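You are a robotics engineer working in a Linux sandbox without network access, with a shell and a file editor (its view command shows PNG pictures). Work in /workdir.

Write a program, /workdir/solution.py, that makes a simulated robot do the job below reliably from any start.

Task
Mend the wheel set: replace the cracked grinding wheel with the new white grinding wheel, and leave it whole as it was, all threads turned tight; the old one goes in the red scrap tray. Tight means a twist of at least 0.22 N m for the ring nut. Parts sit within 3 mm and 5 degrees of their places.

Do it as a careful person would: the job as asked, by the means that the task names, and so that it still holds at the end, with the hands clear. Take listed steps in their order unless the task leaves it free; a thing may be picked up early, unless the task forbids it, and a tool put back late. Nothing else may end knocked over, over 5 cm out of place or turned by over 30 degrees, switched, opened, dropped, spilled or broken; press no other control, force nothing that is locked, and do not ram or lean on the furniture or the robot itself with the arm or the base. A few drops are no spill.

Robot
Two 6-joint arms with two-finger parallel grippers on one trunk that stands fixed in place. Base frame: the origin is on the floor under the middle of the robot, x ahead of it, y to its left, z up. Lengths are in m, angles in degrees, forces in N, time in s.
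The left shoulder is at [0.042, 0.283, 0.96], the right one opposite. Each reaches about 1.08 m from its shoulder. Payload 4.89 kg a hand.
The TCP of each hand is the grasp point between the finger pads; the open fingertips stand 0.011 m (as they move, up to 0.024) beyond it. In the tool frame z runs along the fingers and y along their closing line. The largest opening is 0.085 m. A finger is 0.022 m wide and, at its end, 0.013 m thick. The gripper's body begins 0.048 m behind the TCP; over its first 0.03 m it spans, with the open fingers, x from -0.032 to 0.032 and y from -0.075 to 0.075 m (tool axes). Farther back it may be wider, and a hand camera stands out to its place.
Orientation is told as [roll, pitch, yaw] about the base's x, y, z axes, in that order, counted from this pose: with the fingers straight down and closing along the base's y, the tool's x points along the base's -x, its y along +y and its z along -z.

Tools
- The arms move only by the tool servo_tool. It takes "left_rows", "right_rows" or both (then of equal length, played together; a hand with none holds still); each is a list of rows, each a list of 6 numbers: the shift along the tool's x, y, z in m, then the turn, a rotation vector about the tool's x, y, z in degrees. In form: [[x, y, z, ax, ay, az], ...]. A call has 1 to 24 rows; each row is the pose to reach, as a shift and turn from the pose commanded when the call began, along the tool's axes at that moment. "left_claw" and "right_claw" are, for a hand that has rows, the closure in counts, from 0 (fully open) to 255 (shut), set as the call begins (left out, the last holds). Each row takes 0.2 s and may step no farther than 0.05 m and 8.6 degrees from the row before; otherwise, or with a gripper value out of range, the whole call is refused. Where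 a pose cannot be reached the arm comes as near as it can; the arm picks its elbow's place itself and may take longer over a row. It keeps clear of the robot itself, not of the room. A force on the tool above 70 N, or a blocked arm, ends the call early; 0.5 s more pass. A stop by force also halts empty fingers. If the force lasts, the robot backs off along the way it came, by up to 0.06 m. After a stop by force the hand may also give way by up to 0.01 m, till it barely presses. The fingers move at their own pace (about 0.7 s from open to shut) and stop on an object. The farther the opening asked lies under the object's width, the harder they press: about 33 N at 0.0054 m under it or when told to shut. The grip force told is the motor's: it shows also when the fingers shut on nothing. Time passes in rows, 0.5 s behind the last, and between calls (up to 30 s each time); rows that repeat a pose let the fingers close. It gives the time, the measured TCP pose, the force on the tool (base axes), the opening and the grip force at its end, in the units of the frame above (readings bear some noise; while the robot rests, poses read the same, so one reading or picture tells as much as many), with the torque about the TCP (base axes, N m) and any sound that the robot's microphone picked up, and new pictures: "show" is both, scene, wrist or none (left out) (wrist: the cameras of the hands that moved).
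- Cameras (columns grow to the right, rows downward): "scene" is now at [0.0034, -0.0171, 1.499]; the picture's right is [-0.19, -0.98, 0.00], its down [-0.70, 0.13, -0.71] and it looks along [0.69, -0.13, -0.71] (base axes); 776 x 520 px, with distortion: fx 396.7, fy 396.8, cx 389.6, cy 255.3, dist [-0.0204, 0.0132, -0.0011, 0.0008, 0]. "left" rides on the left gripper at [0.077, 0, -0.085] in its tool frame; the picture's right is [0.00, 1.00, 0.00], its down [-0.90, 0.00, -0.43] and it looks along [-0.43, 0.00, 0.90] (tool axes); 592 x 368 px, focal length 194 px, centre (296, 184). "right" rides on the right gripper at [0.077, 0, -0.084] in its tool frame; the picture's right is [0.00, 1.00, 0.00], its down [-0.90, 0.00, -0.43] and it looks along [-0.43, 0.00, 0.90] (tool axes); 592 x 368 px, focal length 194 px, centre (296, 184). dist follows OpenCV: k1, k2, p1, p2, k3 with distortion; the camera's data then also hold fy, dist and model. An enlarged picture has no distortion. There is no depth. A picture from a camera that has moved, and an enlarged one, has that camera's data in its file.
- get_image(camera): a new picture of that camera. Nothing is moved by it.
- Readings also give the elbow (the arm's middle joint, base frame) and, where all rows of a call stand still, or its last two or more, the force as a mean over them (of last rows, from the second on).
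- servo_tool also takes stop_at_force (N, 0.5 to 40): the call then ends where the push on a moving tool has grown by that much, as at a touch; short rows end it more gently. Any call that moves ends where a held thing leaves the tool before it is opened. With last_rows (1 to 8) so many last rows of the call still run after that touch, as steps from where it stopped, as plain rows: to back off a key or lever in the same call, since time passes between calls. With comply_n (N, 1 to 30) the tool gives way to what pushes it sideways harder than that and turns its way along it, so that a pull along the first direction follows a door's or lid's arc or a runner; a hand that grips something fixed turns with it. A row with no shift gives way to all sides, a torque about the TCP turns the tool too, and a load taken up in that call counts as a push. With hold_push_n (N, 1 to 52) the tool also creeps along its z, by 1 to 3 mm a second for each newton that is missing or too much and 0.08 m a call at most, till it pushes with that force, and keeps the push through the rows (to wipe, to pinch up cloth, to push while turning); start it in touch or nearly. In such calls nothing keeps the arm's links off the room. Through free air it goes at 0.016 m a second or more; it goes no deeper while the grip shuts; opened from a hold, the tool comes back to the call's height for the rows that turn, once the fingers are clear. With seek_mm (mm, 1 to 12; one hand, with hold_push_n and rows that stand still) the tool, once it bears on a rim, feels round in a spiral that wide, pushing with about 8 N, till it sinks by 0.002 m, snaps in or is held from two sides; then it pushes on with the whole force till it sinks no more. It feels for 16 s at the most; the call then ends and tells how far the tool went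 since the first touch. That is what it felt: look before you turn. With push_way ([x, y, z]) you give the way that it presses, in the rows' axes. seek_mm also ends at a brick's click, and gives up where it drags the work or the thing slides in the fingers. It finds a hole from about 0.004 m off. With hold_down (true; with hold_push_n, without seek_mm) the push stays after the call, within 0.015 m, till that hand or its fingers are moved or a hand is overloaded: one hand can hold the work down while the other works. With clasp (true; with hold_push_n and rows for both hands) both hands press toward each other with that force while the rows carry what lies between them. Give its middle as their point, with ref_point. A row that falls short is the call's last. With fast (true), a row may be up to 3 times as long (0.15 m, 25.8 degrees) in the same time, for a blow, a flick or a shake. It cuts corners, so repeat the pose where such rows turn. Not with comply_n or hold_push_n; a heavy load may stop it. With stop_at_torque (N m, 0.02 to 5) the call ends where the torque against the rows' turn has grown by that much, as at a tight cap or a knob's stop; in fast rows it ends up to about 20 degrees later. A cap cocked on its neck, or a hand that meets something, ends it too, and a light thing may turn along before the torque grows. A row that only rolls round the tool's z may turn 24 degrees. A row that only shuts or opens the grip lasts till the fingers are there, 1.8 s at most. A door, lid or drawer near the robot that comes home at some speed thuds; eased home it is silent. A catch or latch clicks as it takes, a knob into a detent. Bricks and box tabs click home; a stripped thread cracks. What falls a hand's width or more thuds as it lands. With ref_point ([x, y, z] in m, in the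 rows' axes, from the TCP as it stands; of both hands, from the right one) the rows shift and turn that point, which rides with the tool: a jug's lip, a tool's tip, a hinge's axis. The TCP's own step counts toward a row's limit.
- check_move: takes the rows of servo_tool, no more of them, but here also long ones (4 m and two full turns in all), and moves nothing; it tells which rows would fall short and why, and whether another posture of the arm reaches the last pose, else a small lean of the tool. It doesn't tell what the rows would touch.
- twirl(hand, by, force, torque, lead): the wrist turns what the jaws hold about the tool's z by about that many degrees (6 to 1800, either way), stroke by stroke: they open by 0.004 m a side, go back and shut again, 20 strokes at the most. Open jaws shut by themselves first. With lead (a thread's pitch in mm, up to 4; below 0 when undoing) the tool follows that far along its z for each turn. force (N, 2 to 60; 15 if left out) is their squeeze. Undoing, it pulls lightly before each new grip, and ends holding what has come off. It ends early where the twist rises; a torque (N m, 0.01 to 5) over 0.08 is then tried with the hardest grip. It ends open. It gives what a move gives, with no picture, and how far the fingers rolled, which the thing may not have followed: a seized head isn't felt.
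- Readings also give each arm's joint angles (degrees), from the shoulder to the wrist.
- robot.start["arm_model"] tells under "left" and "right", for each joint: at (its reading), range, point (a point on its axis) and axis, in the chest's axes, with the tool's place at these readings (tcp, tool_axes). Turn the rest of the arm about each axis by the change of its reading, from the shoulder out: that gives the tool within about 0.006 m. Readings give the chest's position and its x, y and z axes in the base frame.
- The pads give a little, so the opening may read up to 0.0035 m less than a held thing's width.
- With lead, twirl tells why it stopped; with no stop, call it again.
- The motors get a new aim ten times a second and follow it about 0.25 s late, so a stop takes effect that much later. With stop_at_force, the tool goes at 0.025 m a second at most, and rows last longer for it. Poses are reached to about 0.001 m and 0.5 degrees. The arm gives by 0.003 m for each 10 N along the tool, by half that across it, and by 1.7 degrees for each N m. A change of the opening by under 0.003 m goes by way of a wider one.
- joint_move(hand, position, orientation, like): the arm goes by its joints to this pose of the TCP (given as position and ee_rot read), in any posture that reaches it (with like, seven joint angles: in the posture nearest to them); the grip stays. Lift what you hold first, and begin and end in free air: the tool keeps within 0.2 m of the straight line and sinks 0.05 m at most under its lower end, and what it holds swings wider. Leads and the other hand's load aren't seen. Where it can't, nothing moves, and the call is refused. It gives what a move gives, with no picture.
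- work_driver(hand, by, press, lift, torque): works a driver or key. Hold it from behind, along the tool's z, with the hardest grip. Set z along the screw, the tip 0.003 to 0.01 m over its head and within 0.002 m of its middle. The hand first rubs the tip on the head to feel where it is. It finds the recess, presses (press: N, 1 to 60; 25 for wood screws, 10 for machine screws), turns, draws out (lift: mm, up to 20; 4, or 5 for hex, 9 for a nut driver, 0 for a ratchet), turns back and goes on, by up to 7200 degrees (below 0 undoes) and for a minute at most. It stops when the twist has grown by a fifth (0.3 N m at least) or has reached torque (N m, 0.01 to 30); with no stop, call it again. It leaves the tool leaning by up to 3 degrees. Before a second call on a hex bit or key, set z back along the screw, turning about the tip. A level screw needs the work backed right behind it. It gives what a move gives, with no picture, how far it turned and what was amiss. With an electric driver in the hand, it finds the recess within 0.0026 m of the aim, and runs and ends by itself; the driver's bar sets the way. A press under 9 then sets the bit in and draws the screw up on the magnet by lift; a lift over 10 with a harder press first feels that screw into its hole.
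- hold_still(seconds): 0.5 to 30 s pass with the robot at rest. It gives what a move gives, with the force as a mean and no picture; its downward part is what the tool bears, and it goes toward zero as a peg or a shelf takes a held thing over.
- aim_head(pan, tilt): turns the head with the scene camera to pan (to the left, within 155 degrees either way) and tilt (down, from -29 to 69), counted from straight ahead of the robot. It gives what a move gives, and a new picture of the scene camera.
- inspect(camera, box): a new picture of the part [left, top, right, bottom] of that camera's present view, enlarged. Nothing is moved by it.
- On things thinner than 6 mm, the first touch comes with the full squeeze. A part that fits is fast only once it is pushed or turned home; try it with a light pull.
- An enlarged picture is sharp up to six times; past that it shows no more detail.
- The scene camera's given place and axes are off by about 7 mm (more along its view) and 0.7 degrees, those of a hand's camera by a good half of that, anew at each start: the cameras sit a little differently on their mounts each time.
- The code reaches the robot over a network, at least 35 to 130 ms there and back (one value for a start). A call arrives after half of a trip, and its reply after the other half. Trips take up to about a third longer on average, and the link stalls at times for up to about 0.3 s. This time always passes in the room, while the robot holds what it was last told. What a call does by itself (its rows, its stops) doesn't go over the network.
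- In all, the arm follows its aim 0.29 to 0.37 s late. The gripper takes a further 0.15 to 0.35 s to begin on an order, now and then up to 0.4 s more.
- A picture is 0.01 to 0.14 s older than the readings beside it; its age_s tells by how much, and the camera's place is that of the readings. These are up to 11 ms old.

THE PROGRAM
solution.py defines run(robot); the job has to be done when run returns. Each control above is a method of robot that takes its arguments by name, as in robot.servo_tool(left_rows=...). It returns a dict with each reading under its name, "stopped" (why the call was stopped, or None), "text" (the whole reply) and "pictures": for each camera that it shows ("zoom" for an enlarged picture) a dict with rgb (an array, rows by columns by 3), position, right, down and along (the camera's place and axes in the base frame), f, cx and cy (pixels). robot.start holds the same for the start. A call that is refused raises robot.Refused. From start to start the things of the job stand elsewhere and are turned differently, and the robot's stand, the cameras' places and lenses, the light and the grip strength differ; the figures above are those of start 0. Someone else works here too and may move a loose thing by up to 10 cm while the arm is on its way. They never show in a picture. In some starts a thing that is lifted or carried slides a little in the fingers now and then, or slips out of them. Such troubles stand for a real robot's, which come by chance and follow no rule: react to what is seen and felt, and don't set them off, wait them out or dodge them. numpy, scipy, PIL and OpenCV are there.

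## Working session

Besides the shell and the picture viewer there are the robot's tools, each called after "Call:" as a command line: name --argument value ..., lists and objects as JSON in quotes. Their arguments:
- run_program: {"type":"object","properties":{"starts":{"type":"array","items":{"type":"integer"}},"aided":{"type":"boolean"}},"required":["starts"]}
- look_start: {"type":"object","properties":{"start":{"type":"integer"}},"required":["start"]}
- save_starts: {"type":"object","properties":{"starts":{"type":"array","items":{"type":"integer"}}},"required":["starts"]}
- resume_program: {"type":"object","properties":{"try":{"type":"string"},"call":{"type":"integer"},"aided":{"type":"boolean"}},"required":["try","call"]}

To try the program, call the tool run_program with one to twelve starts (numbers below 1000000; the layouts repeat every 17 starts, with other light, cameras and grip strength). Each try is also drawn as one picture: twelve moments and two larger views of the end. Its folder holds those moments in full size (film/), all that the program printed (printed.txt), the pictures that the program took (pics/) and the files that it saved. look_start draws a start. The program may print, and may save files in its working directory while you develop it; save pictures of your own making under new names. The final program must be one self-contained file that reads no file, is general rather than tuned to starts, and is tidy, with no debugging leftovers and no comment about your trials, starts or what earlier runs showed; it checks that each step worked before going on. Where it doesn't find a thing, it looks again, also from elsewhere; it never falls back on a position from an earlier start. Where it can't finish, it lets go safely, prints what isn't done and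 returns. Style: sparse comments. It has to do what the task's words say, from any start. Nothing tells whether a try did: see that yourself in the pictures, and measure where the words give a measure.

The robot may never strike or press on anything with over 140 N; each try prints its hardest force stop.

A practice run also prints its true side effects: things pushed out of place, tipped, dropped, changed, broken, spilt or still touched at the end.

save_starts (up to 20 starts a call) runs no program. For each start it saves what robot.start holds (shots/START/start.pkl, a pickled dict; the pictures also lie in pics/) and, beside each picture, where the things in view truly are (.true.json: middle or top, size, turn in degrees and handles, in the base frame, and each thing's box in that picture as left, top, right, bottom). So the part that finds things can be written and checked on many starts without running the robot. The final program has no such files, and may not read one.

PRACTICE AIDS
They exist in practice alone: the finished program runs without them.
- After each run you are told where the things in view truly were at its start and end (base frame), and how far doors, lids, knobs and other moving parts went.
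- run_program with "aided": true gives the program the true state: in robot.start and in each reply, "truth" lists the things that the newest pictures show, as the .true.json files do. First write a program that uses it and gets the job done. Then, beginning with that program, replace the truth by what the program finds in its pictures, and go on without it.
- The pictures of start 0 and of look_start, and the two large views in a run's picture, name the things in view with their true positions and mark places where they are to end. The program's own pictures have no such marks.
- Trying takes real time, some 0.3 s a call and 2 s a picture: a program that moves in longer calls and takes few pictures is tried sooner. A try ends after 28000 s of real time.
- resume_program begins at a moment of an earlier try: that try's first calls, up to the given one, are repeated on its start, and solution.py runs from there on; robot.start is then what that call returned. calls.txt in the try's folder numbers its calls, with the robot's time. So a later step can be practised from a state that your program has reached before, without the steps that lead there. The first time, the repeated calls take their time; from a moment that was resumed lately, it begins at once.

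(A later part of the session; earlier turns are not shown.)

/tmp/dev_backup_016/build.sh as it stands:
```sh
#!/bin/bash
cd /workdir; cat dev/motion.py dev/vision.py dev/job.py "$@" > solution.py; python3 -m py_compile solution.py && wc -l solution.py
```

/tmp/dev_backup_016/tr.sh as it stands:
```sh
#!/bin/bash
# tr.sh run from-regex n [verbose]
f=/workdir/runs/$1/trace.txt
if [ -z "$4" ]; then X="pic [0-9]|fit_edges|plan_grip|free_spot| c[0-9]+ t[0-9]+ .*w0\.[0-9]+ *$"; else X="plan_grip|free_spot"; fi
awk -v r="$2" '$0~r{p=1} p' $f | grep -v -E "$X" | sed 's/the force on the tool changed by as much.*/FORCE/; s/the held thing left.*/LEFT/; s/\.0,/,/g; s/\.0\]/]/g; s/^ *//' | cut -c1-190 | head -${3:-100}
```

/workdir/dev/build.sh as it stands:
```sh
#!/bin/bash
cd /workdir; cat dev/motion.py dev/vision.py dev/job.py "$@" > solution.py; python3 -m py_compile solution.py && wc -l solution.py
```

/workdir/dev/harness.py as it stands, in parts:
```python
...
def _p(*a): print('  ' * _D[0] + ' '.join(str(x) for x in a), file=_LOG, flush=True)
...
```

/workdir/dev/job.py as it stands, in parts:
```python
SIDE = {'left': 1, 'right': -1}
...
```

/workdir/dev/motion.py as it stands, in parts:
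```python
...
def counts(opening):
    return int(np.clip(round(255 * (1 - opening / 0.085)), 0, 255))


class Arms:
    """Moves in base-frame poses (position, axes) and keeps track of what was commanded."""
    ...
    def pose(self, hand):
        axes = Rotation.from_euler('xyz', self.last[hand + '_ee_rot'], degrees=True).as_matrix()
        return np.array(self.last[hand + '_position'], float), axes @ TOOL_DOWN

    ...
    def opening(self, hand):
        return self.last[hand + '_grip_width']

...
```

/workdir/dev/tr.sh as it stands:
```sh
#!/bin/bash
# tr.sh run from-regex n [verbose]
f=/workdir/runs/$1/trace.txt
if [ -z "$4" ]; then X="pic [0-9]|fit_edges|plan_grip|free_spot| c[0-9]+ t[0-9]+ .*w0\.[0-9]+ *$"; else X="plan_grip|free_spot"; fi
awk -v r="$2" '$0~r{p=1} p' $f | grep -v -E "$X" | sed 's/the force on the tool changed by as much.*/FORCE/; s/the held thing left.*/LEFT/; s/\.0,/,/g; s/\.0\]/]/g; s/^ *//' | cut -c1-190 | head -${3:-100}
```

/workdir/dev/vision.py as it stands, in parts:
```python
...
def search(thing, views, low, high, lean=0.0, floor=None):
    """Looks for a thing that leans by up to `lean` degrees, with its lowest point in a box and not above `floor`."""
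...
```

```bash
cd /workdir && grep -h "held thing left" -r runs/019_start24/ runs/01[0-5]*/printed.txt --include=*.txt | head -5 | cut -c1-400; sed -n 190,200p runs/019_start24/calls.txt | cut -c1-400; grep -c "held thing left" runs/019_*/trace.txt; grep -h -B3 "held thing left" runs/019_*/trace.txt | grep "held thing left" | grep -E "F\[[-0-9., ]*\] .* r " | cut -c1-220
```

```text
         c196 t421 l [0.7189, 0.0399, 0.7456] y90 F[0.0, 28.0, -2.0] Tz-0.04 w0.0604 r [0.7183, -0.1271, 0.7461] y-91 F[-0.0, -28.0, -2.0] Tz0.02 w0.0604 in row 4 (left hand): the held thing left the tool; the commanded p
open l 230.2 p [0.7187, 0.0682, 0.7897] r [0.0, 40.1, 89.8] F [-1.0, 1.8, 0.3] T [0.03, -0.01, -0.04] w 0.0599 g 0.3  stopped in row 4 (left hand): the held thing left the tool; the commanded pose is now the measured o 
open r 230.2 p [0.7184, -0.1028, 0.7949] r [0.4, 14.9, -89.8] F [-0.1, -0.6, 0.8] T [0.0, 0.01, -0.03] w 0.0603 g 0.2  stopped in row 4 (left hand): the held thing left the tool; the commanded pose is now the measured o 
over hub l 286.1 p [0.7092, -0.0897, 0.8548] r [-0.2, -0.1, 0.1] F [-0.1, 0.4, -0.2] T [-0.05, 0.03, -0.02] w 0.0 g 24.4 stopped in row 6 (left hand): the held thing left the tool; the comman 
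over hub l 325.4 p [0.7238, 0.0286, 0.8591] r [0.0, 0.1, -0.3] F [-2.4, -0.1, 2.1] T [0.02, -0.18, 0.01] w 0.0001 g 20.9 stopped in row 3 (left hand): the held thing left the tool; the comman 
190 409.8 s get_image
191 412.2 s servo_tool
192 413.5 s servo_tool
193 414.8 s servo_tool
194 417.5 s servo_tool
195 419.0 s servo_tool
196 420.7 s servo_tool
197 422.2 s servo_tool
198 424.1 s servo_tool
199 428.0 s servo_tool
200 429.9 s servo_tool
runs/019_start0/trace.txt:1
runs/019_start13/trace.txt:1
runs/019_start15/trace.txt:0
runs/019_start16/trace.txt:1
runs/019_start20/trace.txt:2
runs/019_start24/trace.txt:1
runs/019_start26/trace.txt:1
runs/019_start27/trace.txt:0
runs/019_start28/trace.txt:1
runs/019_start29/trace.txt:1
runs/019_start5/trace.txt:0
runs/019_start8/trace.txt:3
       c203 t421 l [0.8197, 0.0133, 0.7949] y89 F[0.0, -0.0, 0.0] Tz0.01 w0.0572 r [0.8182, -0.1537, 0.7951] y-90 F[1.0, 0.0, -1.0] Tz0.00 w0.0755 in row 6 (right hand): the held thing left the tool; the commanded 
       c220 t451 l [0.8696, 0.013, 0.7961] y88 F[-1.0, 0.0, -1.0] Tz0.00 w0.0604 r [0.8698, -0.154, 0.7956] y-89 F[1.0, 0.0, -0.0] Tz0.02 w0.0604 in row 7 (right hand): the held thing left the tool; the commanded 
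         c196 t421 l [0.7189, 0.0399, 0.7456] y90 F[0.0, 28.0, -2.0] Tz-0.04 w0.0604 r [0.7183, -0.1271, 0.7461] y-91 F[-0.0, -28.0, -2.0] Tz0.02 w0.0604 in row 4 (left hand): the held thing left the tool; the commanded 
       c123 t267 l [0.5688, 0.0864, 0.7431] y90 F[0.0, -1.0, 0.0] Tz0.04 w0.0742 r [0.5686, -0.0785, 0.7441] y-90 F[0.0, 0.0, 0.0] Tz0.00 w0.0610 in row 2 (right hand): the held thing left the tool; the commanded 
       c201 t438 l [0.7202, 0.0137, 0.7958] y89 F[-0.0, -0.0, 0.0] Tz0.02 w0.0754 r [0.7198, -0.1539, 0.7961] y-89 F[-0.0, 0.0, 0.0] Tz-0.02 w0.0744 in row 7 (right hand): the held thing left the tool; the commanded 
       c224 t455 l [0.7678, 0.1129, 0.7951] y90 F[-0.0, 0.0, -0.0] Tz-0.01 w0.0605 r [0.7676, -0.0532, 0.7968] y-90 F[1.0, 0.0, -0.0] Tz-0.01 w0.0604 in row 6 (left hand): the held thing left the tool; the commanded p
       c217 t464 l [0.8678, 0.0127, 0.7959] y89 F[-1.0, -0.0, 0.0] Tz0.00 w0.0602 r [0.8662, -0.1536, 0.7954] y-90 F[-0.0, -0.0, 0.0] Tz-0.03 w0.0602 in row 6 (left hand): the held thing left the tool; the commanded p
```

```bash
cd /workdir && cat > dev/inject.py <<'EOF'


# ---- practice only: lets go of a carried part on purpose, to exercise the recoveries ----
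_play = Arms.play; _INJ = dict(n=0, rng=None)
def _play2(self, paths, claws=None, **options):
    hands = list(paths); rows = len(paths[hands[0]])
    if _INJ['rng'] is None: _INJ['rng'] = np.random.default_rng([_SEED, int(1e4 * abs(self.robot.start['left_position'][0])), int(1e4 * abs(self.robot.start['right_position'][1]))])
    rng = _INJ['rng']
    if _STACK and _STACK[-1].startswith('carry') and sys._getframe(1).f_code.co_name == 'carry' and _INJ['n'] < _MAX and rng.random() < _P[len(hands) - 1]:
        _INJ['n'] += 1; k = int(rng.integers(1, rows))
        stopped = _play(self, {h: p[:k] for h, p in paths.items()})
        if stopped: return stopped
        _p('   INJECT', _STACK[-1], 'row', k, 'of', rows)
        if len(hands) == 1:
            h = hands[0]; _play(self, {h: [self.aim[h]]}, {h: counts(self.opening(h) + 0.012)}); _play(self, {h: [self.aim[h]]}, {h: 255})
        else: _play(self, {h: [(self.pose(h)[0] + [0, 0.002 * SIDE[h], 0], self.aim[h][1])] * 3 for h in hands})
        return 'the held thing left the tool'
    return _play(self, paths, claws, **options)
Arms.play = _play2
_SEED, _MAX, _P = 1, 5, (0.3, 0.4)
EOF
dev/build.sh dev/harness.py dev/inject.py; cp -r dev /tmp/dev_backup_019
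```

```text
1288 solution.py
```

Call:
run_program --starts '[30,31,32,33,34,35,36,37,38,39,40,41]' --aided true

```text
start 30: the program ran to its end; ended at 903 s after 461 calls; force stops 0; side effects: none; picture: runs/020_start30/film.png
truly, at the start (base frame, m): wheel hub middle [0.868, 0.03, 0.791], turned -90.0 degrees; white grinding wheel middle [0.868, -0.21, 0.767], turned -90.0 degrees; wheel flange middle [0.868, 0.03, 0.793], turned -90.0 degrees; spacer ring middle [0.868, 0.03, 0.805], turned -90.0 degrees; ring nut middle [0.868, 0.03, 0.819], turned -90.0 degrees; cracked grinding wheel middle [0.868, 0.03, 0.779], turned -90.0 degrees; wheel scrap top [0.868, 0.29, 0.724], turned -90.0 degrees; red scrap tray middle [0.868, 0.29, 0.735], turned -90.0 degrees
truly, at the end (base frame, m): wheel hub middle [0.868, 0.03, 0.791], turned -93.0 degrees; white grinding wheel middle [0.868, 0.03, 0.779], turned -84.0 degrees; wheel flange middle [0.868, 0.03, 0.793], turned -90.0 degrees; spacer ring middle [0.868, 0.03, 0.805], turned -13.0 degrees; ring nut middle [0.868, 0.03, 0.819], turned 17.0 degrees; cracked grinding wheel middle [0.866, 0.289, 0.731], turned -89.0 degrees; wheel scrap top [0.868, 0.29, 0.724], turned -90.0 degrees
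The white wheel is on, the ring nut is tight and the cracked wheel is in the tray.
calls 461 pics 73 time 903.3

start 31: the program ran to its end; ended at 965 s after 461 calls; force stops 0; side effects: none; picture: runs/020_start31/film.png
truly, at the start (base frame, m): wheel hub middle [0.768, 0.03, 0.791], turned -90.0 degrees; white grinding wheel middle [0.768, -0.21, 0.767], turned -90.0 degrees; wheel flange middle [0.768, 0.03, 0.793], turned -90.0 degrees; spacer ring middle [0.768, 0.03, 0.805], turned -90.0 degrees; ring nut middle [0.768, 0.03, 0.819], turned -90.0 degrees; cracked grinding wheel middle [0.768, 0.03, 0.779], turned -90.0 degrees; wheel scrap top [0.768, 0.29, 0.724], turned -90.0 degrees; red scrap tray middle [0.768, 0.29, 0.735], turned -90.0 degrees
truly, at the end (base frame, m): wheel hub middle [0.768, 0.03, 0.791], turned -93.0 degrees; white grinding wheel middle [0.768, 0.03, 0.779], turned -91.0 degrees; wheel flange middle [0.768, 0.03, 0.793], turned -84.0 degrees; spacer ring middle [0.768, 0.03, 0.805], turned -12.0 degrees; ring nut middle [0.768, 0.03, 0.819], turned -29.0 degrees; cracked grinding wheel middle [0.764, 0.287, 0.731], turned -87.0 degrees; wheel scrap top [0.768, 0.29, 0.724], turned -90.0 degrees; red scrap tray middle [0.768, 0.29, 0.735], turned -90.0 degrees
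The white wheel is on, the ring nut is tight and the cracked wheel is in the tray.
calls 461 pics 78 time 964.9

start 32: the program ran to its end; ended at 1038 s after 497 calls; force stops 0; side effects: none; picture: runs/020_start32/film.png
truly, at the start (base frame, m): wheel hub middle [0.768, -0.02, 0.791], turned -90.0 degrees; white grinding wheel middle [0.768, -0.26, 0.767], turned -90.0 degrees; wheel flange middle [0.768, -0.02, 0.793], turned -90.0 degrees; spacer ring middle [0.768, -0.02, 0.805], turned -90.0 degrees; ring nut middle [0.768, -0.02, 0.819], turned -90.0 degrees; cracked grinding wheel middle [0.768, -0.02, 0.779], turned -90.0 degrees; wheel scrap top [0.768, 0.24, 0.724], turned -90.0 degrees; red scrap tray middle [0.768, 0.24, 0.735], turned -90.0 degrees
truly, at the end (base frame, m): wheel hub middle [0.768, -0.02, 0.791], turned -93.0 degrees; white grinding wheel middle [0.768, -0.02, 0.779], turned -94.0 degrees; wheel flange middle [0.768, -0.02, 0.793], turned -118.0 degrees; spacer ring middle [0.768, -0.02, 0.805], turned -80.0 degrees; ring nut middle [0.768, -0.02, 0.819], turned -75.0 degrees; cracked grinding wheel middle [0.761, 0.242, 0.731], turned -91.0 degrees; wheel scrap top [0.768, 0.24, 0.724], turned -90.0 degrees; red scrap tray middle [0.768, 0.24, 0.735], turned -90.0 degrees
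The white wheel is on, the ring nut is tight and the cracked wheel is in the tray.
calls 497 pics 75 time 1037.5

start 33: the program ran to its end; ended at 1290 s after 602 calls; force stops 0; side effects: none; picture: runs/020_start33/film.png
truly, at the start (base frame, m): wheel hub middle [0.868, -0.07, 0.791], turned -90.0 degrees; white grinding wheel middle [0.868, -0.31, 0.767], turned -90.0 degrees; wheel flange middle [0.868, -0.07, 0.793], turned -90.0 degrees; spacer ring middle [0.868, -0.07, 0.805], turned -90.0 degrees; ring nut middle [0.868, -0.07, 0.819], turned -90.0 degrees; cracked grinding wheel middle [0.868, -0.07, 0.779], turned -90.0 degrees; wheel scrap top [0.868, 0.19, 0.724], turned -90.0 degrees
truly, at the end (base frame, m): wheel hub middle [0.868, -0.07, 0.791], turned -93.0 degrees; white grinding wheel middle [0.868, -0.07, 0.779], turned -92.0 degrees; wheel flange middle [0.868, -0.07, 0.793], turned -90.0 degrees; spacer ring middle [0.868, -0.07, 0.805], turned -90.0 degrees; ring nut middle [0.868, -0.07, 0.819], turned -30.0 degrees; cracked grinding wheel middle [0.872, 0.208, 0.731], turned -87.0 degrees; wheel scrap top [0.871, 0.208, 0.724], turned -92.0 degrees
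The white wheel is on, the ring nut is tight and the cracked wheel is in the tray.
calls 602 pics 104 time 1289.7

start 34: the program ran to its end; ended at 1087 s after 537 calls; force stops 0; side effects: none; picture: runs/020_start34/film.png
truly, at the start (base frame, m): wheel hub middle [0.818, -0.07, 0.791], turned -90.0 degrees; white grinding wheel middle [0.818, -0.31, 0.767], turned -90.0 degrees; wheel flange middle [0.818, -0.07, 0.793], turned -90.0 degrees; spacer ring middle [0.818, -0.07, 0.805], turned -90.0 degrees; ring nut middle [0.818, -0.07, 0.819], turned -90.0 degrees; cracked grinding wheel middle [0.818, -0.07, 0.779], turned -90.0 degrees; wheel scrap top [0.818, 0.19, 0.724], turned -90.0 degrees; red scrap tray middle [0.818, 0.19, 0.735], turned -90.0 degrees
truly, at the end (base frame, m): wheel hub middle [0.818, -0.07, 0.791], turned -93.0 degrees; white grinding wheel middle [0.818, -0.07, 0.779], turned -93.0 degrees; wheel flange middle [0.818, -0.07, 0.793], turned -78.0 degrees; spacer ring middle [0.818, -0.07, 0.805], turned -90.0 degrees; ring nut middle [0.818, -0.07, 0.819], turned -35.0 degrees; cracked grinding wheel middle [0.791, 0.159, 0.731], turned -90.0 degrees; wheel scrap top [0.818, 0.19, 0.724], turned -90.0 degrees
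The white wheel is on, the ring nut is tight and the cracked wheel is in the tray.
calls 537 pics 92 time 1086.7

start 35: the program ran to its end; ended at 1002 s after 469 calls; force stops 0; side effects: none; picture: runs/020_start35/film.png
truly, at the start (base frame, m): wheel hub middle [0.718, 0.08, 0.791], turned -90.0 degrees; white grinding wheel middle [0.718, -0.16, 0.767], turned -90.0 degrees; wheel flange middle [0.718, 0.08, 0.793], turned -90.0 degrees; spacer ring middle [0.718, 0.08, 0.805], turned -90.0 degrees; ring nut middle [0.718, 0.08, 0.819], turned -90.0 degrees; cracked grinding wheel middle [0.718, 0.08, 0.779], turned -90.0 degrees; wheel scrap top [0.718, 0.34, 0.724], turned -90.0 degrees; red scrap tray middle [0.718, 0.34, 0.735], turned -90.0 degrees; leaflet middle [0.999, 0.025, 0.853], turned -86.0 degrees
truly, at the end (base frame, m): wheel hub middle [0.718, 0.08, 0.791], turned -93.0 degrees; white grinding wheel middle [0.718, 0.08, 0.779], turned -94.0 degrees; wheel flange middle [0.718, 0.08, 0.793], turned -50.0 degrees; spacer ring middle [0.718, 0.08, 0.805], turned -167.0 degrees; ring nut middle [0.718, 0.08, 0.819], turned 36.0 degrees; cracked grinding wheel middle [0.716, 0.335, 0.731], turned -87.0 degrees; wheel scrap top [0.718, 0.34, 0.724], turned -90.0 degrees; red scrap tray middle [0.718, 0.34, 0.735], turned -90.0 degrees
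The white wheel is on, the ring nut is tight and the cracked wheel is in the tray.
calls 469 pics 81 time 1001.5

start 36: the program ran to its end; ended at 962 s after 469 calls; force stops 0; side effects: none; picture: runs/020_start36/film.png
truly, at the start (base frame, m): wheel hub middle [0.818, -0.02, 0.791], turned -90.0 degrees; white grinding wheel middle [0.818, -0.26, 0.767], turned -90.0 degrees; wheel flange middle [0.818, -0.02, 0.793], turned -90.0 degrees; spacer ring middle [0.818, -0.02, 0.805], turned -90.0 degrees; ring nut middle [0.818, -0.02, 0.819], turned -90.0 degrees; cracked grinding wheel middle [0.818, -0.02, 0.779], turned -90.0 degrees; wheel scrap top [0.818, 0.24, 0.724], turned -90.0 degrees; red scrap tray middle [0.818, 0.24, 0.735], turned -90.0 degrees
truly, at the end (base frame, m): wheel hub middle [0.818, -0.02, 0.791], turned -93.0 degrees; white grinding wheel middle [0.818, -0.02, 0.779], turned -97.0 degrees; wheel flange middle [0.818, -0.02, 0.793], turned -89.0 degrees; spacer ring middle [0.818, -0.02, 0.805], turned -90.0 degrees; ring nut middle [0.818, -0.02, 0.819], turned -43.0 degrees; cracked grinding wheel middle [0.822, 0.238, 0.731], turned -90.0 degrees; wheel scrap top [0.818, 0.24, 0.724], turned -90.0 degrees
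The white wheel is on, the ring nut is tight and the cracked wheel is in the tray.
calls 469 pics 76 time 962.3

start 37: the program ran to its end; ended at 917 s after 441 calls; force stops 0; side effects: none; picture: runs/020_start37/film.png
truly, at the start (base frame, m): wheel hub middle [0.868, -0.07, 0.791], turned -90.0 degrees; white grinding wheel middle [0.868, -0.31, 0.767], turned -90.0 degrees; wheel flange middle [0.868, -0.07, 0.793], turned -90.0 degrees; spacer ring middle [0.868, -0.07, 0.805], turned -90.0 degrees; ring nut middle [0.868, -0.07, 0.819], turned -90.0 degrees; cracked grinding wheel middle [0.868, -0.07, 0.779], turned -90.0 degrees; wheel scrap top [0.868, 0.19, 0.724], turned -90.0 degrees; red scrap tray middle [0.868, 0.19, 0.735], turned -90.0 degrees
truly, at the end (base frame, m): wheel hub middle [0.868, -0.07, 0.791], turned -93.0 degrees; white grinding wheel middle [0.868, -0.07, 0.779], turned -93.0 degrees; wheel flange middle [0.868, -0.07, 0.793], turned -49.0 degrees; spacer ring middle [0.868, -0.07, 0.805], turned -93.0 degrees; ring nut middle [0.868, -0.07, 0.819], turned -35.0 degrees; cracked grinding wheel middle [0.841, 0.16, 0.731], turned -90.0 degrees; wheel scrap top [0.869, 0.192, 0.724], turned -90.0 degrees
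The white wheel is on, the ring nut is tight and the cracked wheel is in the tray.
calls 441 pics 77 time 917.1

start 38: the program ran to its end; ended at 1072 s after 528 calls; force stops 0; side effects: none; picture: runs/020_start38/film.png
truly, at the start (base frame, m): wheel hub middle [0.718, -0.02, 0.791], turned -90.0 degrees; white grinding wheel middle [0.718, -0.26, 0.767], turned -90.0 degrees; wheel flange middle [0.718, -0.02, 0.793], turned -90.0 degrees; spacer ring middle [0.718, -0.02, 0.805], turned -90.0 degrees; ring nut middle [0.718, -0.02, 0.819], turned -90.0 degrees; cracked grinding wheel middle [0.718, -0.02, 0.779], turned -90.0 degrees; wheel scrap top [0.718, 0.24, 0.724], turned -90.0 degrees; red scrap tray middle [0.718, 0.24, 0.735], turned -90.0 degrees
truly, at the end (base frame, m): wheel hub middle [0.718, -0.02, 0.791], turned -93.0 degrees; white grinding wheel middle [0.718, -0.02, 0.779], turned -92.0 degrees; wheel flange middle [0.718, -0.02, 0.793], turned -91.0 degrees; spacer ring middle [0.718, -0.02, 0.805], turned -136.0 degrees; ring nut middle [0.718, -0.02, 0.819], turned -46.0 degrees; cracked grinding wheel middle [0.708, 0.234, 0.731], turned -88.0 degrees; wheel scrap top [0.718, 0.24, 0.724], turned -90.0 degrees; red scrap tray middle [0.718, 0.24, 0.735], turned -90.0 degrees
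The white wheel is on, the ring nut is tight and the cracked wheel is in the tray.
calls 528 pics 82 time 1071.8

start 39: the program ran to its end; ended at 898 s after 450 calls; force stops 0; side effects: none; picture: runs/020_start39/film.png
truly, at the start (base frame, m): wheel hub middle [0.768, -0.12, 0.791], turned -90.0 degrees; white grinding wheel middle [0.768, -0.36, 0.767], turned -90.0 degrees; wheel flange middle [0.768, -0.12, 0.793], turned -90.0 degrees; spacer ring middle [0.768, -0.12, 0.805], turned -90.0 degrees; ring nut middle [0.768, -0.12, 0.819], turned -90.0 degrees; cracked grinding wheel middle [0.768, -0.12, 0.779], turned -90.0 degrees; wheel scrap top [0.768, 0.14, 0.724], turned -90.0 degrees; red scrap tray middle [0.768, 0.14, 0.735], turned -90.0 degrees
truly, at the end (base frame, m): wheel hub middle [0.768, -0.12, 0.791], turned -90.0 degrees; white grinding wheel middle [0.761, 0.127, 0.731], turned -90.0 degrees; wheel flange middle [0.588, 0.031, 0.726], turned -87.0 degrees; spacer ring middle [0.627, -0.354, 0.725], turned -87.0 degrees; ring nut middle [0.662, -0.277, 0.727], turned -115.0 degrees; cracked grinding wheel middle [0.762, 0.14, 0.746], turned -92.0 degrees; wheel scrap top [0.768, 0.14, 0.724], turned -90.0 degrees
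Stopped: the cracked wheel is not in the tray. Not done: scrap the cracked wheel, fit the white wheel, fit the flange, fit the spacer ring, screw on the ring nut, check the tray.
calls 450 pics 114 time 897.9

start 40: the program ran to its end; ended at 898 s after 427 calls; force stops 0; side effects: none; picture: runs/020_start40/film.png
truly, at the start (base frame, m): wheel hub middle [0.768, 0.08, 0.791], turned -90.0 degrees; white grinding wheel middle [0.768, -0.16, 0.767], turned -90.0 degrees; wheel flange middle [0.768, 0.08, 0.793], turned -90.0 degrees; spacer ring middle [0.768, 0.08, 0.805], turned -90.0 degrees; ring nut middle [0.768, 0.08, 0.819], turned -90.0 degrees; cracked grinding wheel middle [0.768, 0.08, 0.779], turned -90.0 degrees; wheel scrap top [0.768, 0.34, 0.724], turned -90.0 degrees; red scrap tray middle [0.768, 0.34, 0.735], turned -90.0 degrees
truly, at the end (base frame, m): wheel hub middle [0.768, 0.08, 0.791], turned -93.0 degrees; white grinding wheel middle [0.768, 0.08, 0.779], turned -93.0 degrees; wheel flange middle [0.768, 0.08, 0.793], turned -131.0 degrees; spacer ring middle [0.768, 0.08, 0.805], turned -91.0 degrees; ring nut middle [0.768, 0.08, 0.819], turned -29.0 degrees; cracked grinding wheel middle [0.738, 0.308, 0.731], turned -89.0 degrees; wheel scrap top [0.768, 0.34, 0.724], turned -90.0 degrees; red scrap tray middle [0.768, 0.34, 0.735], turned -90.0 degrees
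The white wheel is on, the ring nut is tight and the cracked wheel is in the tray.
calls 427 pics 75 time 898.3

start 41: the program ran to its end; ended at 1061 s after 495 calls; force stops 0; side effects: none; picture: runs/020_start41/film.png
truly, at the start (base frame, m): wheel hub middle [0.868, -0.07, 0.791], turned -90.0 degrees; white grinding wheel middle [0.868, -0.31, 0.767], turned -90.0 degrees; wheel flange middle [0.868, -0.07, 0.793], turned -90.0 degrees; spacer ring middle [0.868, -0.07, 0.805], turned -90.0 degrees; ring nut middle [0.868, -0.07, 0.819], turned -90.0 degrees; cracked grinding wheel middle [0.868, -0.07, 0.779], turned -90.0 degrees; wheel scrap top [0.868, 0.19, 0.724], turned -90.0 degrees; red scrap tray middle [0.868, 0.19, 0.735], turned -90.0 degrees
truly, at the end (base frame, m): wheel hub middle [0.868, -0.07, 0.791], turned -93.0 degrees; white grinding wheel middle [0.868, -0.07, 0.779], turned -167.0 degrees; wheel flange middle [0.868, -0.07, 0.793], turned -85.0 degrees; spacer ring middle [0.868, -0.07, 0.805], turned -109.0 degrees; ring nut middle [0.868, -0.07, 0.819], turned -11.0 degrees; cracked grinding wheel middle [0.867, 0.19, 0.731], turned -89.0 degrees; wheel scrap top [0.873, 0.196, 0.724], turned -90.0 degrees
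The white wheel is on, the ring nut is tight and the cracked wheel is in the tray.
calls 495 pics 92 time 1060.9
```

```bash
cd /workdir && dev/tr.sh 020_start39 "scrap_wheel" 110 | grep -v -E "^(balance|=> balance|still_there|search scrap|find_tray)"
```

```text
scrap_wheel 
=> find_tray [0.7618, 0.1393, 0.7371] t0.0 err [-6.2, -0.7, 2.1] tilt 0
find cracked wheel
search cracked wheel ([0.7679, -0.1211, 0.7786] t0.7, 0.6217) err [-0.1, -1.1, -0.4] tilt 0
=> find [0.7681, -0.121, 0.7794] t0.4 err [0.1, -1, 0.4] tilt 0 [0.7681, -0.121, 0.7794] t0.4
clasp cracked wheel
nudge cracked wheel ([0.7684, -0.1213, 0.7794] t0.4, 0.6010) err [0.4, -1.3, 0.4] tilt 0
=> still_there True 
=> clasp True 
put_down cracked wheel (left, right) [0.6131, -0.1209, 0.7276] t0.0 None
carry cracked wheel (left, right) [0.6131, -0.1209, 0.7276] t0.0 None
TRUTH cracked grinding wheel [0.768, -0.122, 0.836] -88.0 1
TRUTH cracked grinding wheel [0.733, -0.122, 0.835] -88.0 2
INJECT carry cracked wheel row 3 of 15
TRUTH cracked grinding wheel [0.728, -0.124, 0.789] -94.0 61
c147 t306 l [0.7358, -0.0397, 0.848] y89 F[-1, 2, -1] Tz0.00 w0.0605 r [0.7344, -0.206, 0.8545] y-89 F[0, -2, -2] Tz-0.02 w0.0606 in row 3 (left hand): LEFT
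=> carry False 
=> put_down False 
=> find_tray [0.7618, 0.1393, 0.7371] t0.0 err [-6.2, -0.7, 2.1] tilt 0
find cracked wheel
search cracked wheel ([0.7507, -0.1328, 0.7766] t14.8, 0.2500) err [22.7, -8.8, -12.4] tilt 61
search cracked wheel ([0.7331, -0.1254, 0.784] t46.8, 0.2244) err [5.1, -1.4, -5] tilt 61
search cracked wheel ([0.7412, -0.1284, 0.7743] t36.4, 0.6077) err [13.2, -4.4, -14.7] tilt 61
search cracked wheel ([0.7292, -0.1271, 0.7813] t47.9, 0.2540) err [1.2, -3.1, -7.7] tilt 61
search cracked wheel ([0.7425, -0.1281, 0.7941] t12.8, 0.2312) err [14.5, -4.1, 5.1] tilt 61
search cracked wheel ([0.7445, -0.1367, 0.7616] t26.1, 0.2408) err [16.5, -12.7, -27.4] tilt 61
search cracked wheel ([0.7447, -0.1356, 0.7629] t25.4, 0.2127) err [16.7, -11.6, -26.1] tilt 61
search cracked wheel ([0.7313, -0.1259, 0.7861] t45, 0.3552) err [3.3, -1.9, -2.9] tilt 61
search cracked wheel ([0.7344, -0.1254, 0.7809] t47, 0.3084) err [6.4, -1.4, -8.1] tilt 61
search cracked wheel ([0.7498, -0.133, 0.7694] t0.8, 0.2733) err [21.8, -9, -19.6] tilt 61
search cracked wheel ([0.75, -0.1326, 0.7681] t1.4, 0.2321) err [22, -8.6, -20.9] tilt 61
search cracked wheel ([0.7327, -0.2118, 0.7389] t5.4, 0.2164) err [4.7, -87.8, -50.1] tilt 61
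search cracked wheel ([0.761, -0.1257, 0.7784] t45.6, 0.2082) err [33, -1.7, -10.6] tilt 61
search cracked wheel ([0.7481, -0.1317, 0.7662] t16.3, 0.2563) err [20.1, -7.7, -22.8] tilt 61
search cracked wheel ([0.748, -0.1336, 0.7631] t17.7, 0.2237) err [20, -9.6, -25.9] tilt 61
search cracked wheel ([0.7461, -0.1159, 0.7776] t45.1, 0.2297) err [18.1, 8.1, -11.4] tilt 61
search cracked wheel ([0.7665, -0.3594, 0.7615] t6.9, 0.2570) err [38.5, -235.4, -27.5] tilt 61
search cracked wheel ([0.7664, -0.3604, 0.7693] t3, 0.3653) err [38.4, -236.4, -19.7] tilt 61
search cracked wheel ([0.7663, -0.3606, 0.7678] t2.5, 0.3491) err [38.3, -236.6, -21.2] tilt 61
=> find [0.768, -0.3611, 0.7677] t0.2 err [40, -237.1, -21.3] tilt 61 [0.768, -0.3611, 0.7677] t0.2
pick cracked wheel right
nudge cracked wheel ([0.7689, -0.362, 0.7677] t0.2, 0.4291) err [40.9, -238, -21.3] tilt 61
=> still_there True 
=> pick True 
put_down cracked wheel (right) [0.7618, 0.1393, 0.7316] t0.0
carry cracked wheel (right) [0.7618, 0.1393, 0.7316] t0.0 None
TRUTH white grinding wheel [0.768, -0.36, 0.793] -90.0 0
TRUTH white grinding wheel [0.763, -0.075, 0.837] -90.0 0
TRUTH cracked grinding wheel [0.685, -0.085, 0.755] -93.0 22
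TRUTH white grinding wheel [0.761, 0.128, 0.766] -90.0 0
INJECT carry cracked wheel row 41 of 44
TRUTH white grinding wheel [0.761, 0.127, 0.731] -90.0 0
=> carry False 
=> put_down False 
=> find_tray [0.7618, 0.1394, 0.7371] t0.0 err [-6.2, -0.6, 2.1] tilt 0
find cracked wheel
search cracked wheel ([0.6861, -0.0846, 0.7555] t22.7, 0.4180) err [1.1, 0.4, 0.5] tilt 22
search cracked wheel ([0.6863, -0.0848, 0.7547] t22.4, 0.4285) err [1.3, 0.2, -0.3] tilt 22
search cracked wheel ([0.6846, -0.0863, 0.7544] t22, 0.6098) err [-0.4, -1.3, -0.6] tilt 22
=> find [0.6851, -0.0861, 0.7543] t21.9 err [0.1, -1.1, -0.7] tilt 22 [0.6851, -0.0861, 0.7543] t21.9
pick cracked wheel left
nudge cracked wheel ([0.6847, -0.0842, 0.7543] t21.9, 0.5618) err [-0.3, 0.8, -0.7] tilt 22
=> still_there True 
=> pick True 
put_down cracked wheel (left) [0.7618, 0.1394, 0.7316] t0.0
carry cracked wheel (left) [0.7618, 0.1394, 0.7316] t0.0 None
TRUTH cracked grinding wheel [0.684, -0.086, 0.808] -93.0 22
TRUTH cracked grinding wheel [0.762, 0.14, 0.768] -91.0 0
INJECT carry cracked wheel row 20 of 22
TRUTH cracked grinding wheel [0.763, 0.139, 0.746] -91.0 0
=> carry False 
=> put_down False 
=> find_tray [0.7617, 0.1391, 0.7371] t0.0 err [-6.3, -0.9, 2.1] tilt 0
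find cracked wheel
search cracked wheel ([0.7623, 0.1383, 0.7429] t5.7, 0.5894) err [-0.7, -0.7, -3.1] tilt 0
=> find [0.7629, 0.1393, 0.7475] t0.7 err [-0.1, 0.3, 1.5] tilt 0 [0.7629, 0.1393, 0.7475] t0.7
pick cracked wheel left
nudge cracked wheel ([0.7622, 0.1397, 0.7475] t0.7, 0.6289) err [-0.8, 0.7, 1.5] tilt 0
=> still_there True 
=> pick True 
put_down cracked wheel (left) [0.7617, 0.1391, 0.7316] t0.0
carry cracked wheel (left) [0.7617, 0.1391, 0.7316] t0.0 None
TRUTH cracked grinding wheel [0.763, 0.14, 0.767] -91.0 0
INJECT carry cracked wheel row 2 of 3
TRUTH cracked grinding wheel [0.762, 0.139, 0.746] -91.0 0
=> carry False 
=> put_down False 
=> find_tray [0.7615, 0.1392, 0.7371] t0.0 err [-6.5, -0.8, 2.1] tilt 0
find cracked wheel
search cracked wheel ([0.7618, 0.1383, 0.7423] t5.1, 0.5863) err [-0.2, -0.7, -3.7] tilt 0
=> find [0.7622, 0.1392, 0.7474] t0.7 err [0.2, 0.2, 1.4] tilt 0 [0.7622, 0.1392, 0.7474] t0.7
pick cracked wheel left
```

```bash
cd /workdir && for r in runs/020_*; do echo "== $r"; grep -E "INJECT|=> (pick|clasp|align|is_home|still_there|screw_on|tighten|unscrew|balance) False|REACH|press_down|=> find " $r/trace.txt | sed 's/^ *//' | python3 -c "
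import sys,re
inj=False
for l in sys.stdin:
    l=l.strip()
    if l.startswith('=> find'):
        m=re.search(r't([\d.]+) err \[(.*?)\] tilt (\d+)',l); e=max(abs(float(x)) for x in m[2].split(','))
        if inj or e>3 or float(m[1])>3: print('     ',l[:l.rindex('[')])
        inj=False
    else: print('  ',l[:100]); inj=True
"; done 2>&1 | cut -c1-110 | grep -v start39 | head -230
```

```text
== runs/020_start30
   INJECT carry ring nut row 2 of 22
      => find [0.8405, -0.0022, 0.8061] t31.7 err [0.5, 0.8, 0.1] tilt 32 
   INJECT carry cracked wheel row 10 of 15
      => find [0.75, 0.0096, 0.7337] t4.9 err [-0.0, -0.4, -0.3] tilt 5 
== runs/020_start31
   INJECT carry flange row 20 of 22
      => find [0.5925, 0.1806, 0.7262] t0.0 err [-0.5, -0.4, 0.2] tilt 0 
   INJECT carry white wheel row 6 of 15
      => find [0.6793, 0.0323, 0.755] t22.1 err [0.3, 0.3, -0.0] tilt 22 
   INJECT carry white wheel row 7 of 8
      => find [0.6134, 0.0282, 0.7272] t0.0 err [-0.6, 0.2, 0.2] tilt 0 
   INJECT carry flange row 16 of 22
      => find [0.7329, 0.0602, 0.7934] t0.2 err [-0.1, 0.2, 0.4] tilt 0 
   INJECT carry spacer ring row 22 of 25
      => find [0.7265, -0.017, 0.7919] t1.1 err [0.5, 0.0, -0.1] tilt 180 
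== runs/020_start32
   INJECT carry ring nut row 3 of 22
      => find [0.7327, -0.0487, 0.8016] t21.8 err [0.7, -0.7, -4.4] tilt 31 
   INJECT carry flange row 17 of 22
      => find [0.6214, 0.1069, 0.7262] t0.0 err [-0.6, -0.1, 0.2] tilt 0 
   INJECT carry flange row 2 of 6
      => find [0.6066, 0.1186, 0.7262] t0.0 err [-1.4, -0.4, 0.2] tilt 0 
   INJECT carry cracked wheel row 8 of 15
      => find [0.67, -0.0183, 0.7528] t20.6 err [0.0, -0.3, -0.2] tilt 21 
   INJECT carry flange row 11 of 20
      => find [0.6551, 0.0724, 0.7262] t0.0 err [-0.9, -0.6, 0.2] tilt 180 
== runs/020_start33
   INJECT carry cracked wheel row 14 of 26
      => find [0.8062, 0.0872, 0.7556] t22.6 err [0.2, 0.2, -0.4] tilt 23 
   INJECT carry white wheel row 7 of 15
      => find [0.7984, -0.06, 0.777] t43.9 err [-0.6, -0.0, 0.0] tilt 43 
   => still_there False
   => clasp False
      => find [0.7176, -0.0988, 0.7272] t0.0 err [-0.4, 0.2, 0.2] tilt 0 
   INJECT carry white wheel row 6 of 7
      => find [0.7172, -0.0453, 0.7272] t0.0 err [-0.8, -0.3, 0.2] tilt 0 
   INJECT carry white wheel row 7 of 15
      => find [0.7972, -0.0562, 0.7765] t42.9 err [-0.8, -0.2, 0.5] tilt 43 
   INJECT carry white wheel row 7 of 15
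      => find [0.8021, -0.0617, 0.7778] t45.3 err [-0.9, 0.3, -0.2] tilt 45 
== runs/020_start34
   INJECT carry flange row 25 of 30
      => find [0.7123, -0.356, 0.7264] t0.0 err [-0.7, -1.0, 0.4] tilt 0 
   INJECT carry cracked wheel row 14 of 15
      => find [0.6603, -0.0725, 0.7274] t0.0 err [-0.7, -0.5, 0.4] tilt 0 
   INJECT carry cracked wheel row 2 of 27
      => find [0.6716, -0.0553, 0.7274] t0.0 err [-0.4, -1.3, 0.4] tilt 0 
   => still_there False
   => pick False
      => find [0.673, -0.1193, 0.7274] t0.0 err [-0.0, -1.3, 0.4] tilt 0 
      => find [0.6914, -0.0701, 0.7334] t4.3 err [-0.6, -1.1, -0.6] tilt 5 
   INJECT carry cracked wheel row 20 of 26
      => find [0.7904, 0.1587, 0.7316] t0.4 err [-0.6, -0.3, 0.6] tilt 0 
   INJECT carry ring nut row 9 of 18
      => find [0.7415, -0.1834, 0.7274] t0.0 err [-0.5, -0.4, 0.4] tilt 180 
== runs/020_start35
   INJECT carry ring nut row 7 of 22
      => find [0.6808, 0.025, 0.7936] t0.8 err [-0.2, -0.0, -0.4] tilt 0 
   INJECT carry flange row 9 of 22
      => find [0.6219, 0.1624, 0.726] t0.0 err [-0.1, -0.6, -0.0] tilt 0 
   INJECT carry flange row 11 of 13
      => find [0.7185, 0.0803, 0.7927] t1.7 err [0.5, 0.3, -0.3] tilt 0 
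   press_down flange
      => find [0.5838, -0.1551, 0.725] t0.0 err [-0.2, -0.1, -0.0] tilt 0 
      => find [0.606, -0.1154, 0.7331] t22.6 err [0.0, 0.6, -0.9] tilt 23 
   INJECT carry spacer ring row 11 of 13
      => find [0.6039, -0.1626, 0.725] t0.0 err [-0.1, -0.6, -0.0] tilt 0 
== runs/020_start36
   INJECT carry cracked wheel row 4 of 26
      => find [0.6957, 0.0423, 0.7335] t4.4 err [0.7, -0.7, -0.5] tilt 5 
   INJECT carry cracked wheel row 21 of 22
      => find [0.8217, 0.2379, 0.7311] t0.1 err [-0.3, -0.1, 0.1] tilt 0 
      => find [0.776, -0.1632, 0.7382] t8.2 err [1.0, -0.2, 0.2] tilt 8 
   INJECT carry white wheel row 11 of 19
      => find [0.7072, -0.0554, 0.7343] t5.2 err [1.2, -0.4, 0.3] tilt 5 
== runs/020_start37
   INJECT carry flange row 24 of 30
      => find [0.7715, -0.3396, 0.7263] t0.0 err [1.5, 0.4, 0.3] tilt 0 
   INJECT carry flange row 5 of 6
      => find [0.7545, -0.3671, 0.7263] t0.0 err [1.5, -0.1, 0.3] tilt 0 
   INJECT carry cracked wheel row 9 of 27
      => find [0.767, 0.023, 0.7463] t15.0 err [2.0, 1.0, 0.3] tilt 15 
   INJECT carry cracked wheel row 7 of 18
      => find [0.8118, 0.0993, 0.7577] t0.1 err [0.8, 0.3, 0.7] tilt 0 
   INJECT carry cracked wheel row 5 of 11
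      => find [0.8418, 0.1598, 0.7322] t0.2 err [0.8, -0.2, 1.2] tilt 0 
== runs/020_start38
   INJECT carry spacer ring row 2 of 26
      => find [0.5863, -0.2377, 0.7252] t0.0 err [-0.7, -0.7, 0.2] tilt 0 
   INJECT carry spacer ring row 8 of 24
      => find [0.6288, -0.1466, 0.7296] t11.3 err [-0.2, -2.6, -4.4] tilt 25 
   INJECT carry ring nut row 3 of 18
      => find [0.6276, -0.1516, 0.7272] t0.0 err [-0.4, -0.6, 0.2] tilt 0 
   INJECT carry ring nut row 13 of 16
      => find [0.6897, -0.0479, 0.8064] t28.8 err [-0.3, -0.9, -0.6] tilt 37 
   INJECT carry ring nut row 15 of 22
      => find [0.697, -0.2494, 0.7276] t0.0 err [-0.0, -1.4, 0.6] tilt 0 
   INJECT carry cracked wheel row 3 of 15
      => find [0.768, -0.3611, 0.7677] t0.2 err [40.0, -237.1, -21.3] tilt 61 
   INJECT carry cracked wheel row 41 of 44
      => find [0.6851, -0.0861, 0.7543] t21.9 err [0.1, -1.1, -0.7] tilt 22 
   INJECT carry cracked wheel row 20 of 22
      => find [0.7629, 0.1393, 0.7475] t0.7 err [-0.1, 0.3, 1.5] tilt 0 
   INJECT carry cracked wheel row 2 of 3
      => find [0.7622, 0.1392, 0.7474] t0.7 err [0.2, 0.2, 1.4] tilt 0 
== runs/020_start40
   INJECT carry flange row 14 of 22
      => find [0.6455, 0.1849, 0.7263] t0.0 err [0.5, -0.1, 0.3] tilt 0 
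   INJECT carry cracked wheel row 21 of 27
      => find [0.7385, 0.3074, 0.7319] t0.5 err [0.5, -0.6, 0.9] tilt 0 
   INJECT carry white wheel row 10 of 26
      => find [0.7055, -0.0604, 0.739] t9.0 err [0.5, -0.4, 0.0] tilt 9 
   INJECT carry white wheel row 1 of 16
      => find [0.693, -0.0581, 0.74] t9.6 err [0.0, -0.1, -0.0] tilt 10 
   INJECT carry white wheel row 13 of 16
      => find [0.6189, 0.0703, 0.7273] t0.0 err [-0.1, 0.3, 0.3] tilt 0 
== runs/020_start41
   REACH ['left hand out of reach, approached as far as the arm can: row 16 (row 16: joint 3 at its end
      => find [0.8691, -0.31, 0.7676] t0.2 err [1.1, 0.0, 0.6] tilt 0 
   INJECT carry spacer ring row 16 of 25
      => find [0.7418, -0.2189, 0.7362] t32.7 err [1.8, 0.1, -0.8] tilt 34 
   INJECT carry cracked wheel row 7 of 25
      => find [0.7618, 0.0265, 0.7461] t14.6 err [0.8, 0.5, 0.1] tilt 15 
      => find [0.8504, -0.2307, 0.7516] t19.2 err [1.4, 0.3, 0.6] tilt 19 
   => still_there False
   => clasp False
      => find [0.7305, -0.0151, 0.7274] t0.0 err [0.5, -0.1, 0.4] tilt 0 
   INJECT carry white wheel row 11 of 15
      => find [0.7196, 0.0223, 0.7427] t12.0 err [0.6, 0.3, 0.7] tilt 168 
   INJECT carry white wheel row 4 of 8
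      => find [0.726, -0.0165, 0.7274] t0.0 err [1.0, 0.5, 0.4] tilt 180 
```

```bash
cd /workdir && grep -n -B12 -A3 "REACH" runs/020_start41/trace.txt | cut -c1-250; for r in 33 41; do echo == $r; grep -n -B8 -A2 "TRUTH red scrap\|TRUTH wheel scrap" runs/020_start$r/trace.txt | grep -v "pic \|fit_edges" | sed 's/   */ /g' | cut -c1-170; done
```

```text
1-survey 
2-  sight_wheel 
3-       pic 0 scene
4-       NEWKEY taken 
5-       search cracked wheel ([0.8978, -0.0888, 0.7644] t0.0, 0.5091) err [29.8, -18.8, -14.6] tilt 0
6-       fit_edges cracked wheel [0.8903, -0.0878, 0.7717] t0.0 err [22.3, -17.8, -7.3] tilt 0
7-       support cracked wheel 0.7778 
8-    => sight_wheel [0.8903, -0.0878, 0.7717] t0.0 
9-  calibrate left [0.8903, -0.0878, 0.7717] t0.0
10:       REACH ['left hand out of reach, approached as far as the arm can: row 16 (row 16: joint 3 at its end (1 is at the shoulder); short by 0.019 m and 0.0 degrees)']
11-       pic 1 left
12-       search cracked wheel ([0.8694, -0.0708, 0.766] t0.0, 0.5733) err [1.4, -0.8, -13.0] tilt 0
13-       fit_edges cracked wheel [0.8687, -0.0705, 0.7679] t0.0 err [0.7, -0.5, -11.1] tilt 0
== 33
238- c151 t336 l [0.8063, 0.0486, 0.7806] y-0 F[1.0, -0.0, -5.0] Tz0.01 w0.0629 
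239- INJECT carry cracked wheel row 14 of 26
240- TRUTH cracked grinding wheel [0.807, 0.091, 0.757] -88.0 0
241- c152 t337 l [0.8059, 0.0487, 0.7811] y-0 F[-0.0, -0.0, -1.0] Tz0.02 w0.0753 
242- TRUTH cracked grinding wheel [0.805, 0.067, 0.755] -85.0 22
243- c153 t340 l [0.8056, 0.0486, 0.7815] y-0 F[0.0, 0.0, 1.0] Tz0.05 w0.0000 
244- => carry False 
245- TRUTH cracked grinding wheel [0.806, 0.087, 0.756] -86.0 23
246: TRUTH red scrap tray [0.871, 0.206, 0.735] -92.0 0
247- c154 t342 l [0.8064, 0.0486, 0.7818] y-0 F[0.0, -1.0, -0.0] Tz-0.03 w0.0751 
248- c155 t343 l [0.8069, 0.0493, 0.8113] y-0 F[0.0, 0.0, -0.0] Tz0.01 w0.0751 
--
266- c165 t365 l [0.7618, 0.0632, 0.822] y85 F[-0.0, -0.0, 0.0] Tz0.03 w0.0752 
267- c166 t368 l [0.763, 0.0742, 0.7928] y85 F[-0.0, -0.0, -0.0] Tz-0.05 w0.0752 
268- c167 t369 l [0.763, 0.0755, 0.7937] y85 F[0.0, 0.0, -0.0] Tz0.00 w0.0752 
269- still_there cracked wheel left
271- nudge cracked wheel ([0.8056, 0.0867, 0.7556] t22.6, 0.6188) err [-0.4, -0.3, -0.4] tilt 23
272- => still_there True 
273- c169 t372 l [0.7622, 0.0869, 0.7673] y85 F[0.0, 0.0, 0.0] Tz-0.01 w0.0752 
274: TRUTH red scrap tray [0.871, 0.208, 0.735] -92.0 0
275- c170 t374 l [0.7626, 0.087, 0.7671] y85 F[-1.0, -0.0, 0.0] Tz0.08 w0.0627 
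276- => pick True 
== 41
502- c270 t583 l [0.8473, 0.0172, 0.851] y89 F[1.0, 23.0, -2.0] Tz-0.17 w0.0612 r [0.8469, -0.1478, 0.8524] y-89 F[-1.0, -23.0, 0.0] Tz0.20 w0.0612 
503- INJECT carry white wheel row 11 of 15
504- TRUTH white grinding wheel [0.801, -0.059, 0.806] -115.0 100
505- c271 t584 l [0.8464, 0.0178, 0.8511] y89 F[-0.0, 3.0, -1.0] Tz0.03 w0.0604 r [0.8472, -0.1489, 0.8532] y-89 F[-0.0, -3.0, -1.0] Tz-0.02 w0.0604 in row 3 (right hand)
506- => carry False 
507- TRUTH white grinding wheel [0.719, 0.022, 0.743] -163.0 168
508- TRUTH wheel flange [0.686, 0.12, 0.726] -81.0 0
509- TRUTH cracked grinding wheel [0.867, 0.19, 0.731] -89.0 0
510: TRUTH red scrap tray [0.873, 0.196, 0.735] -90.0 0
511- c272 t586 l [0.8463, 0.03, 0.8513] y89 F[0.0, -0.0, 0.0] Tz0.02 w0.0604 r [0.8467, -0.1601, 0.853] y-89 F[0.0, -0.0, -0.0] Tz0.01 w0.0604 
512- c273 t586 l [0.8457, 0.0306, 0.8707] y89 F[-0.0, 0.0, 0.0] Tz0.03 w0.0604 r [0.8467, -0.1603, 0.8703] y-89 F[-0.0, 0.0, -0.0] Tz-0.01 w0.0604 
```

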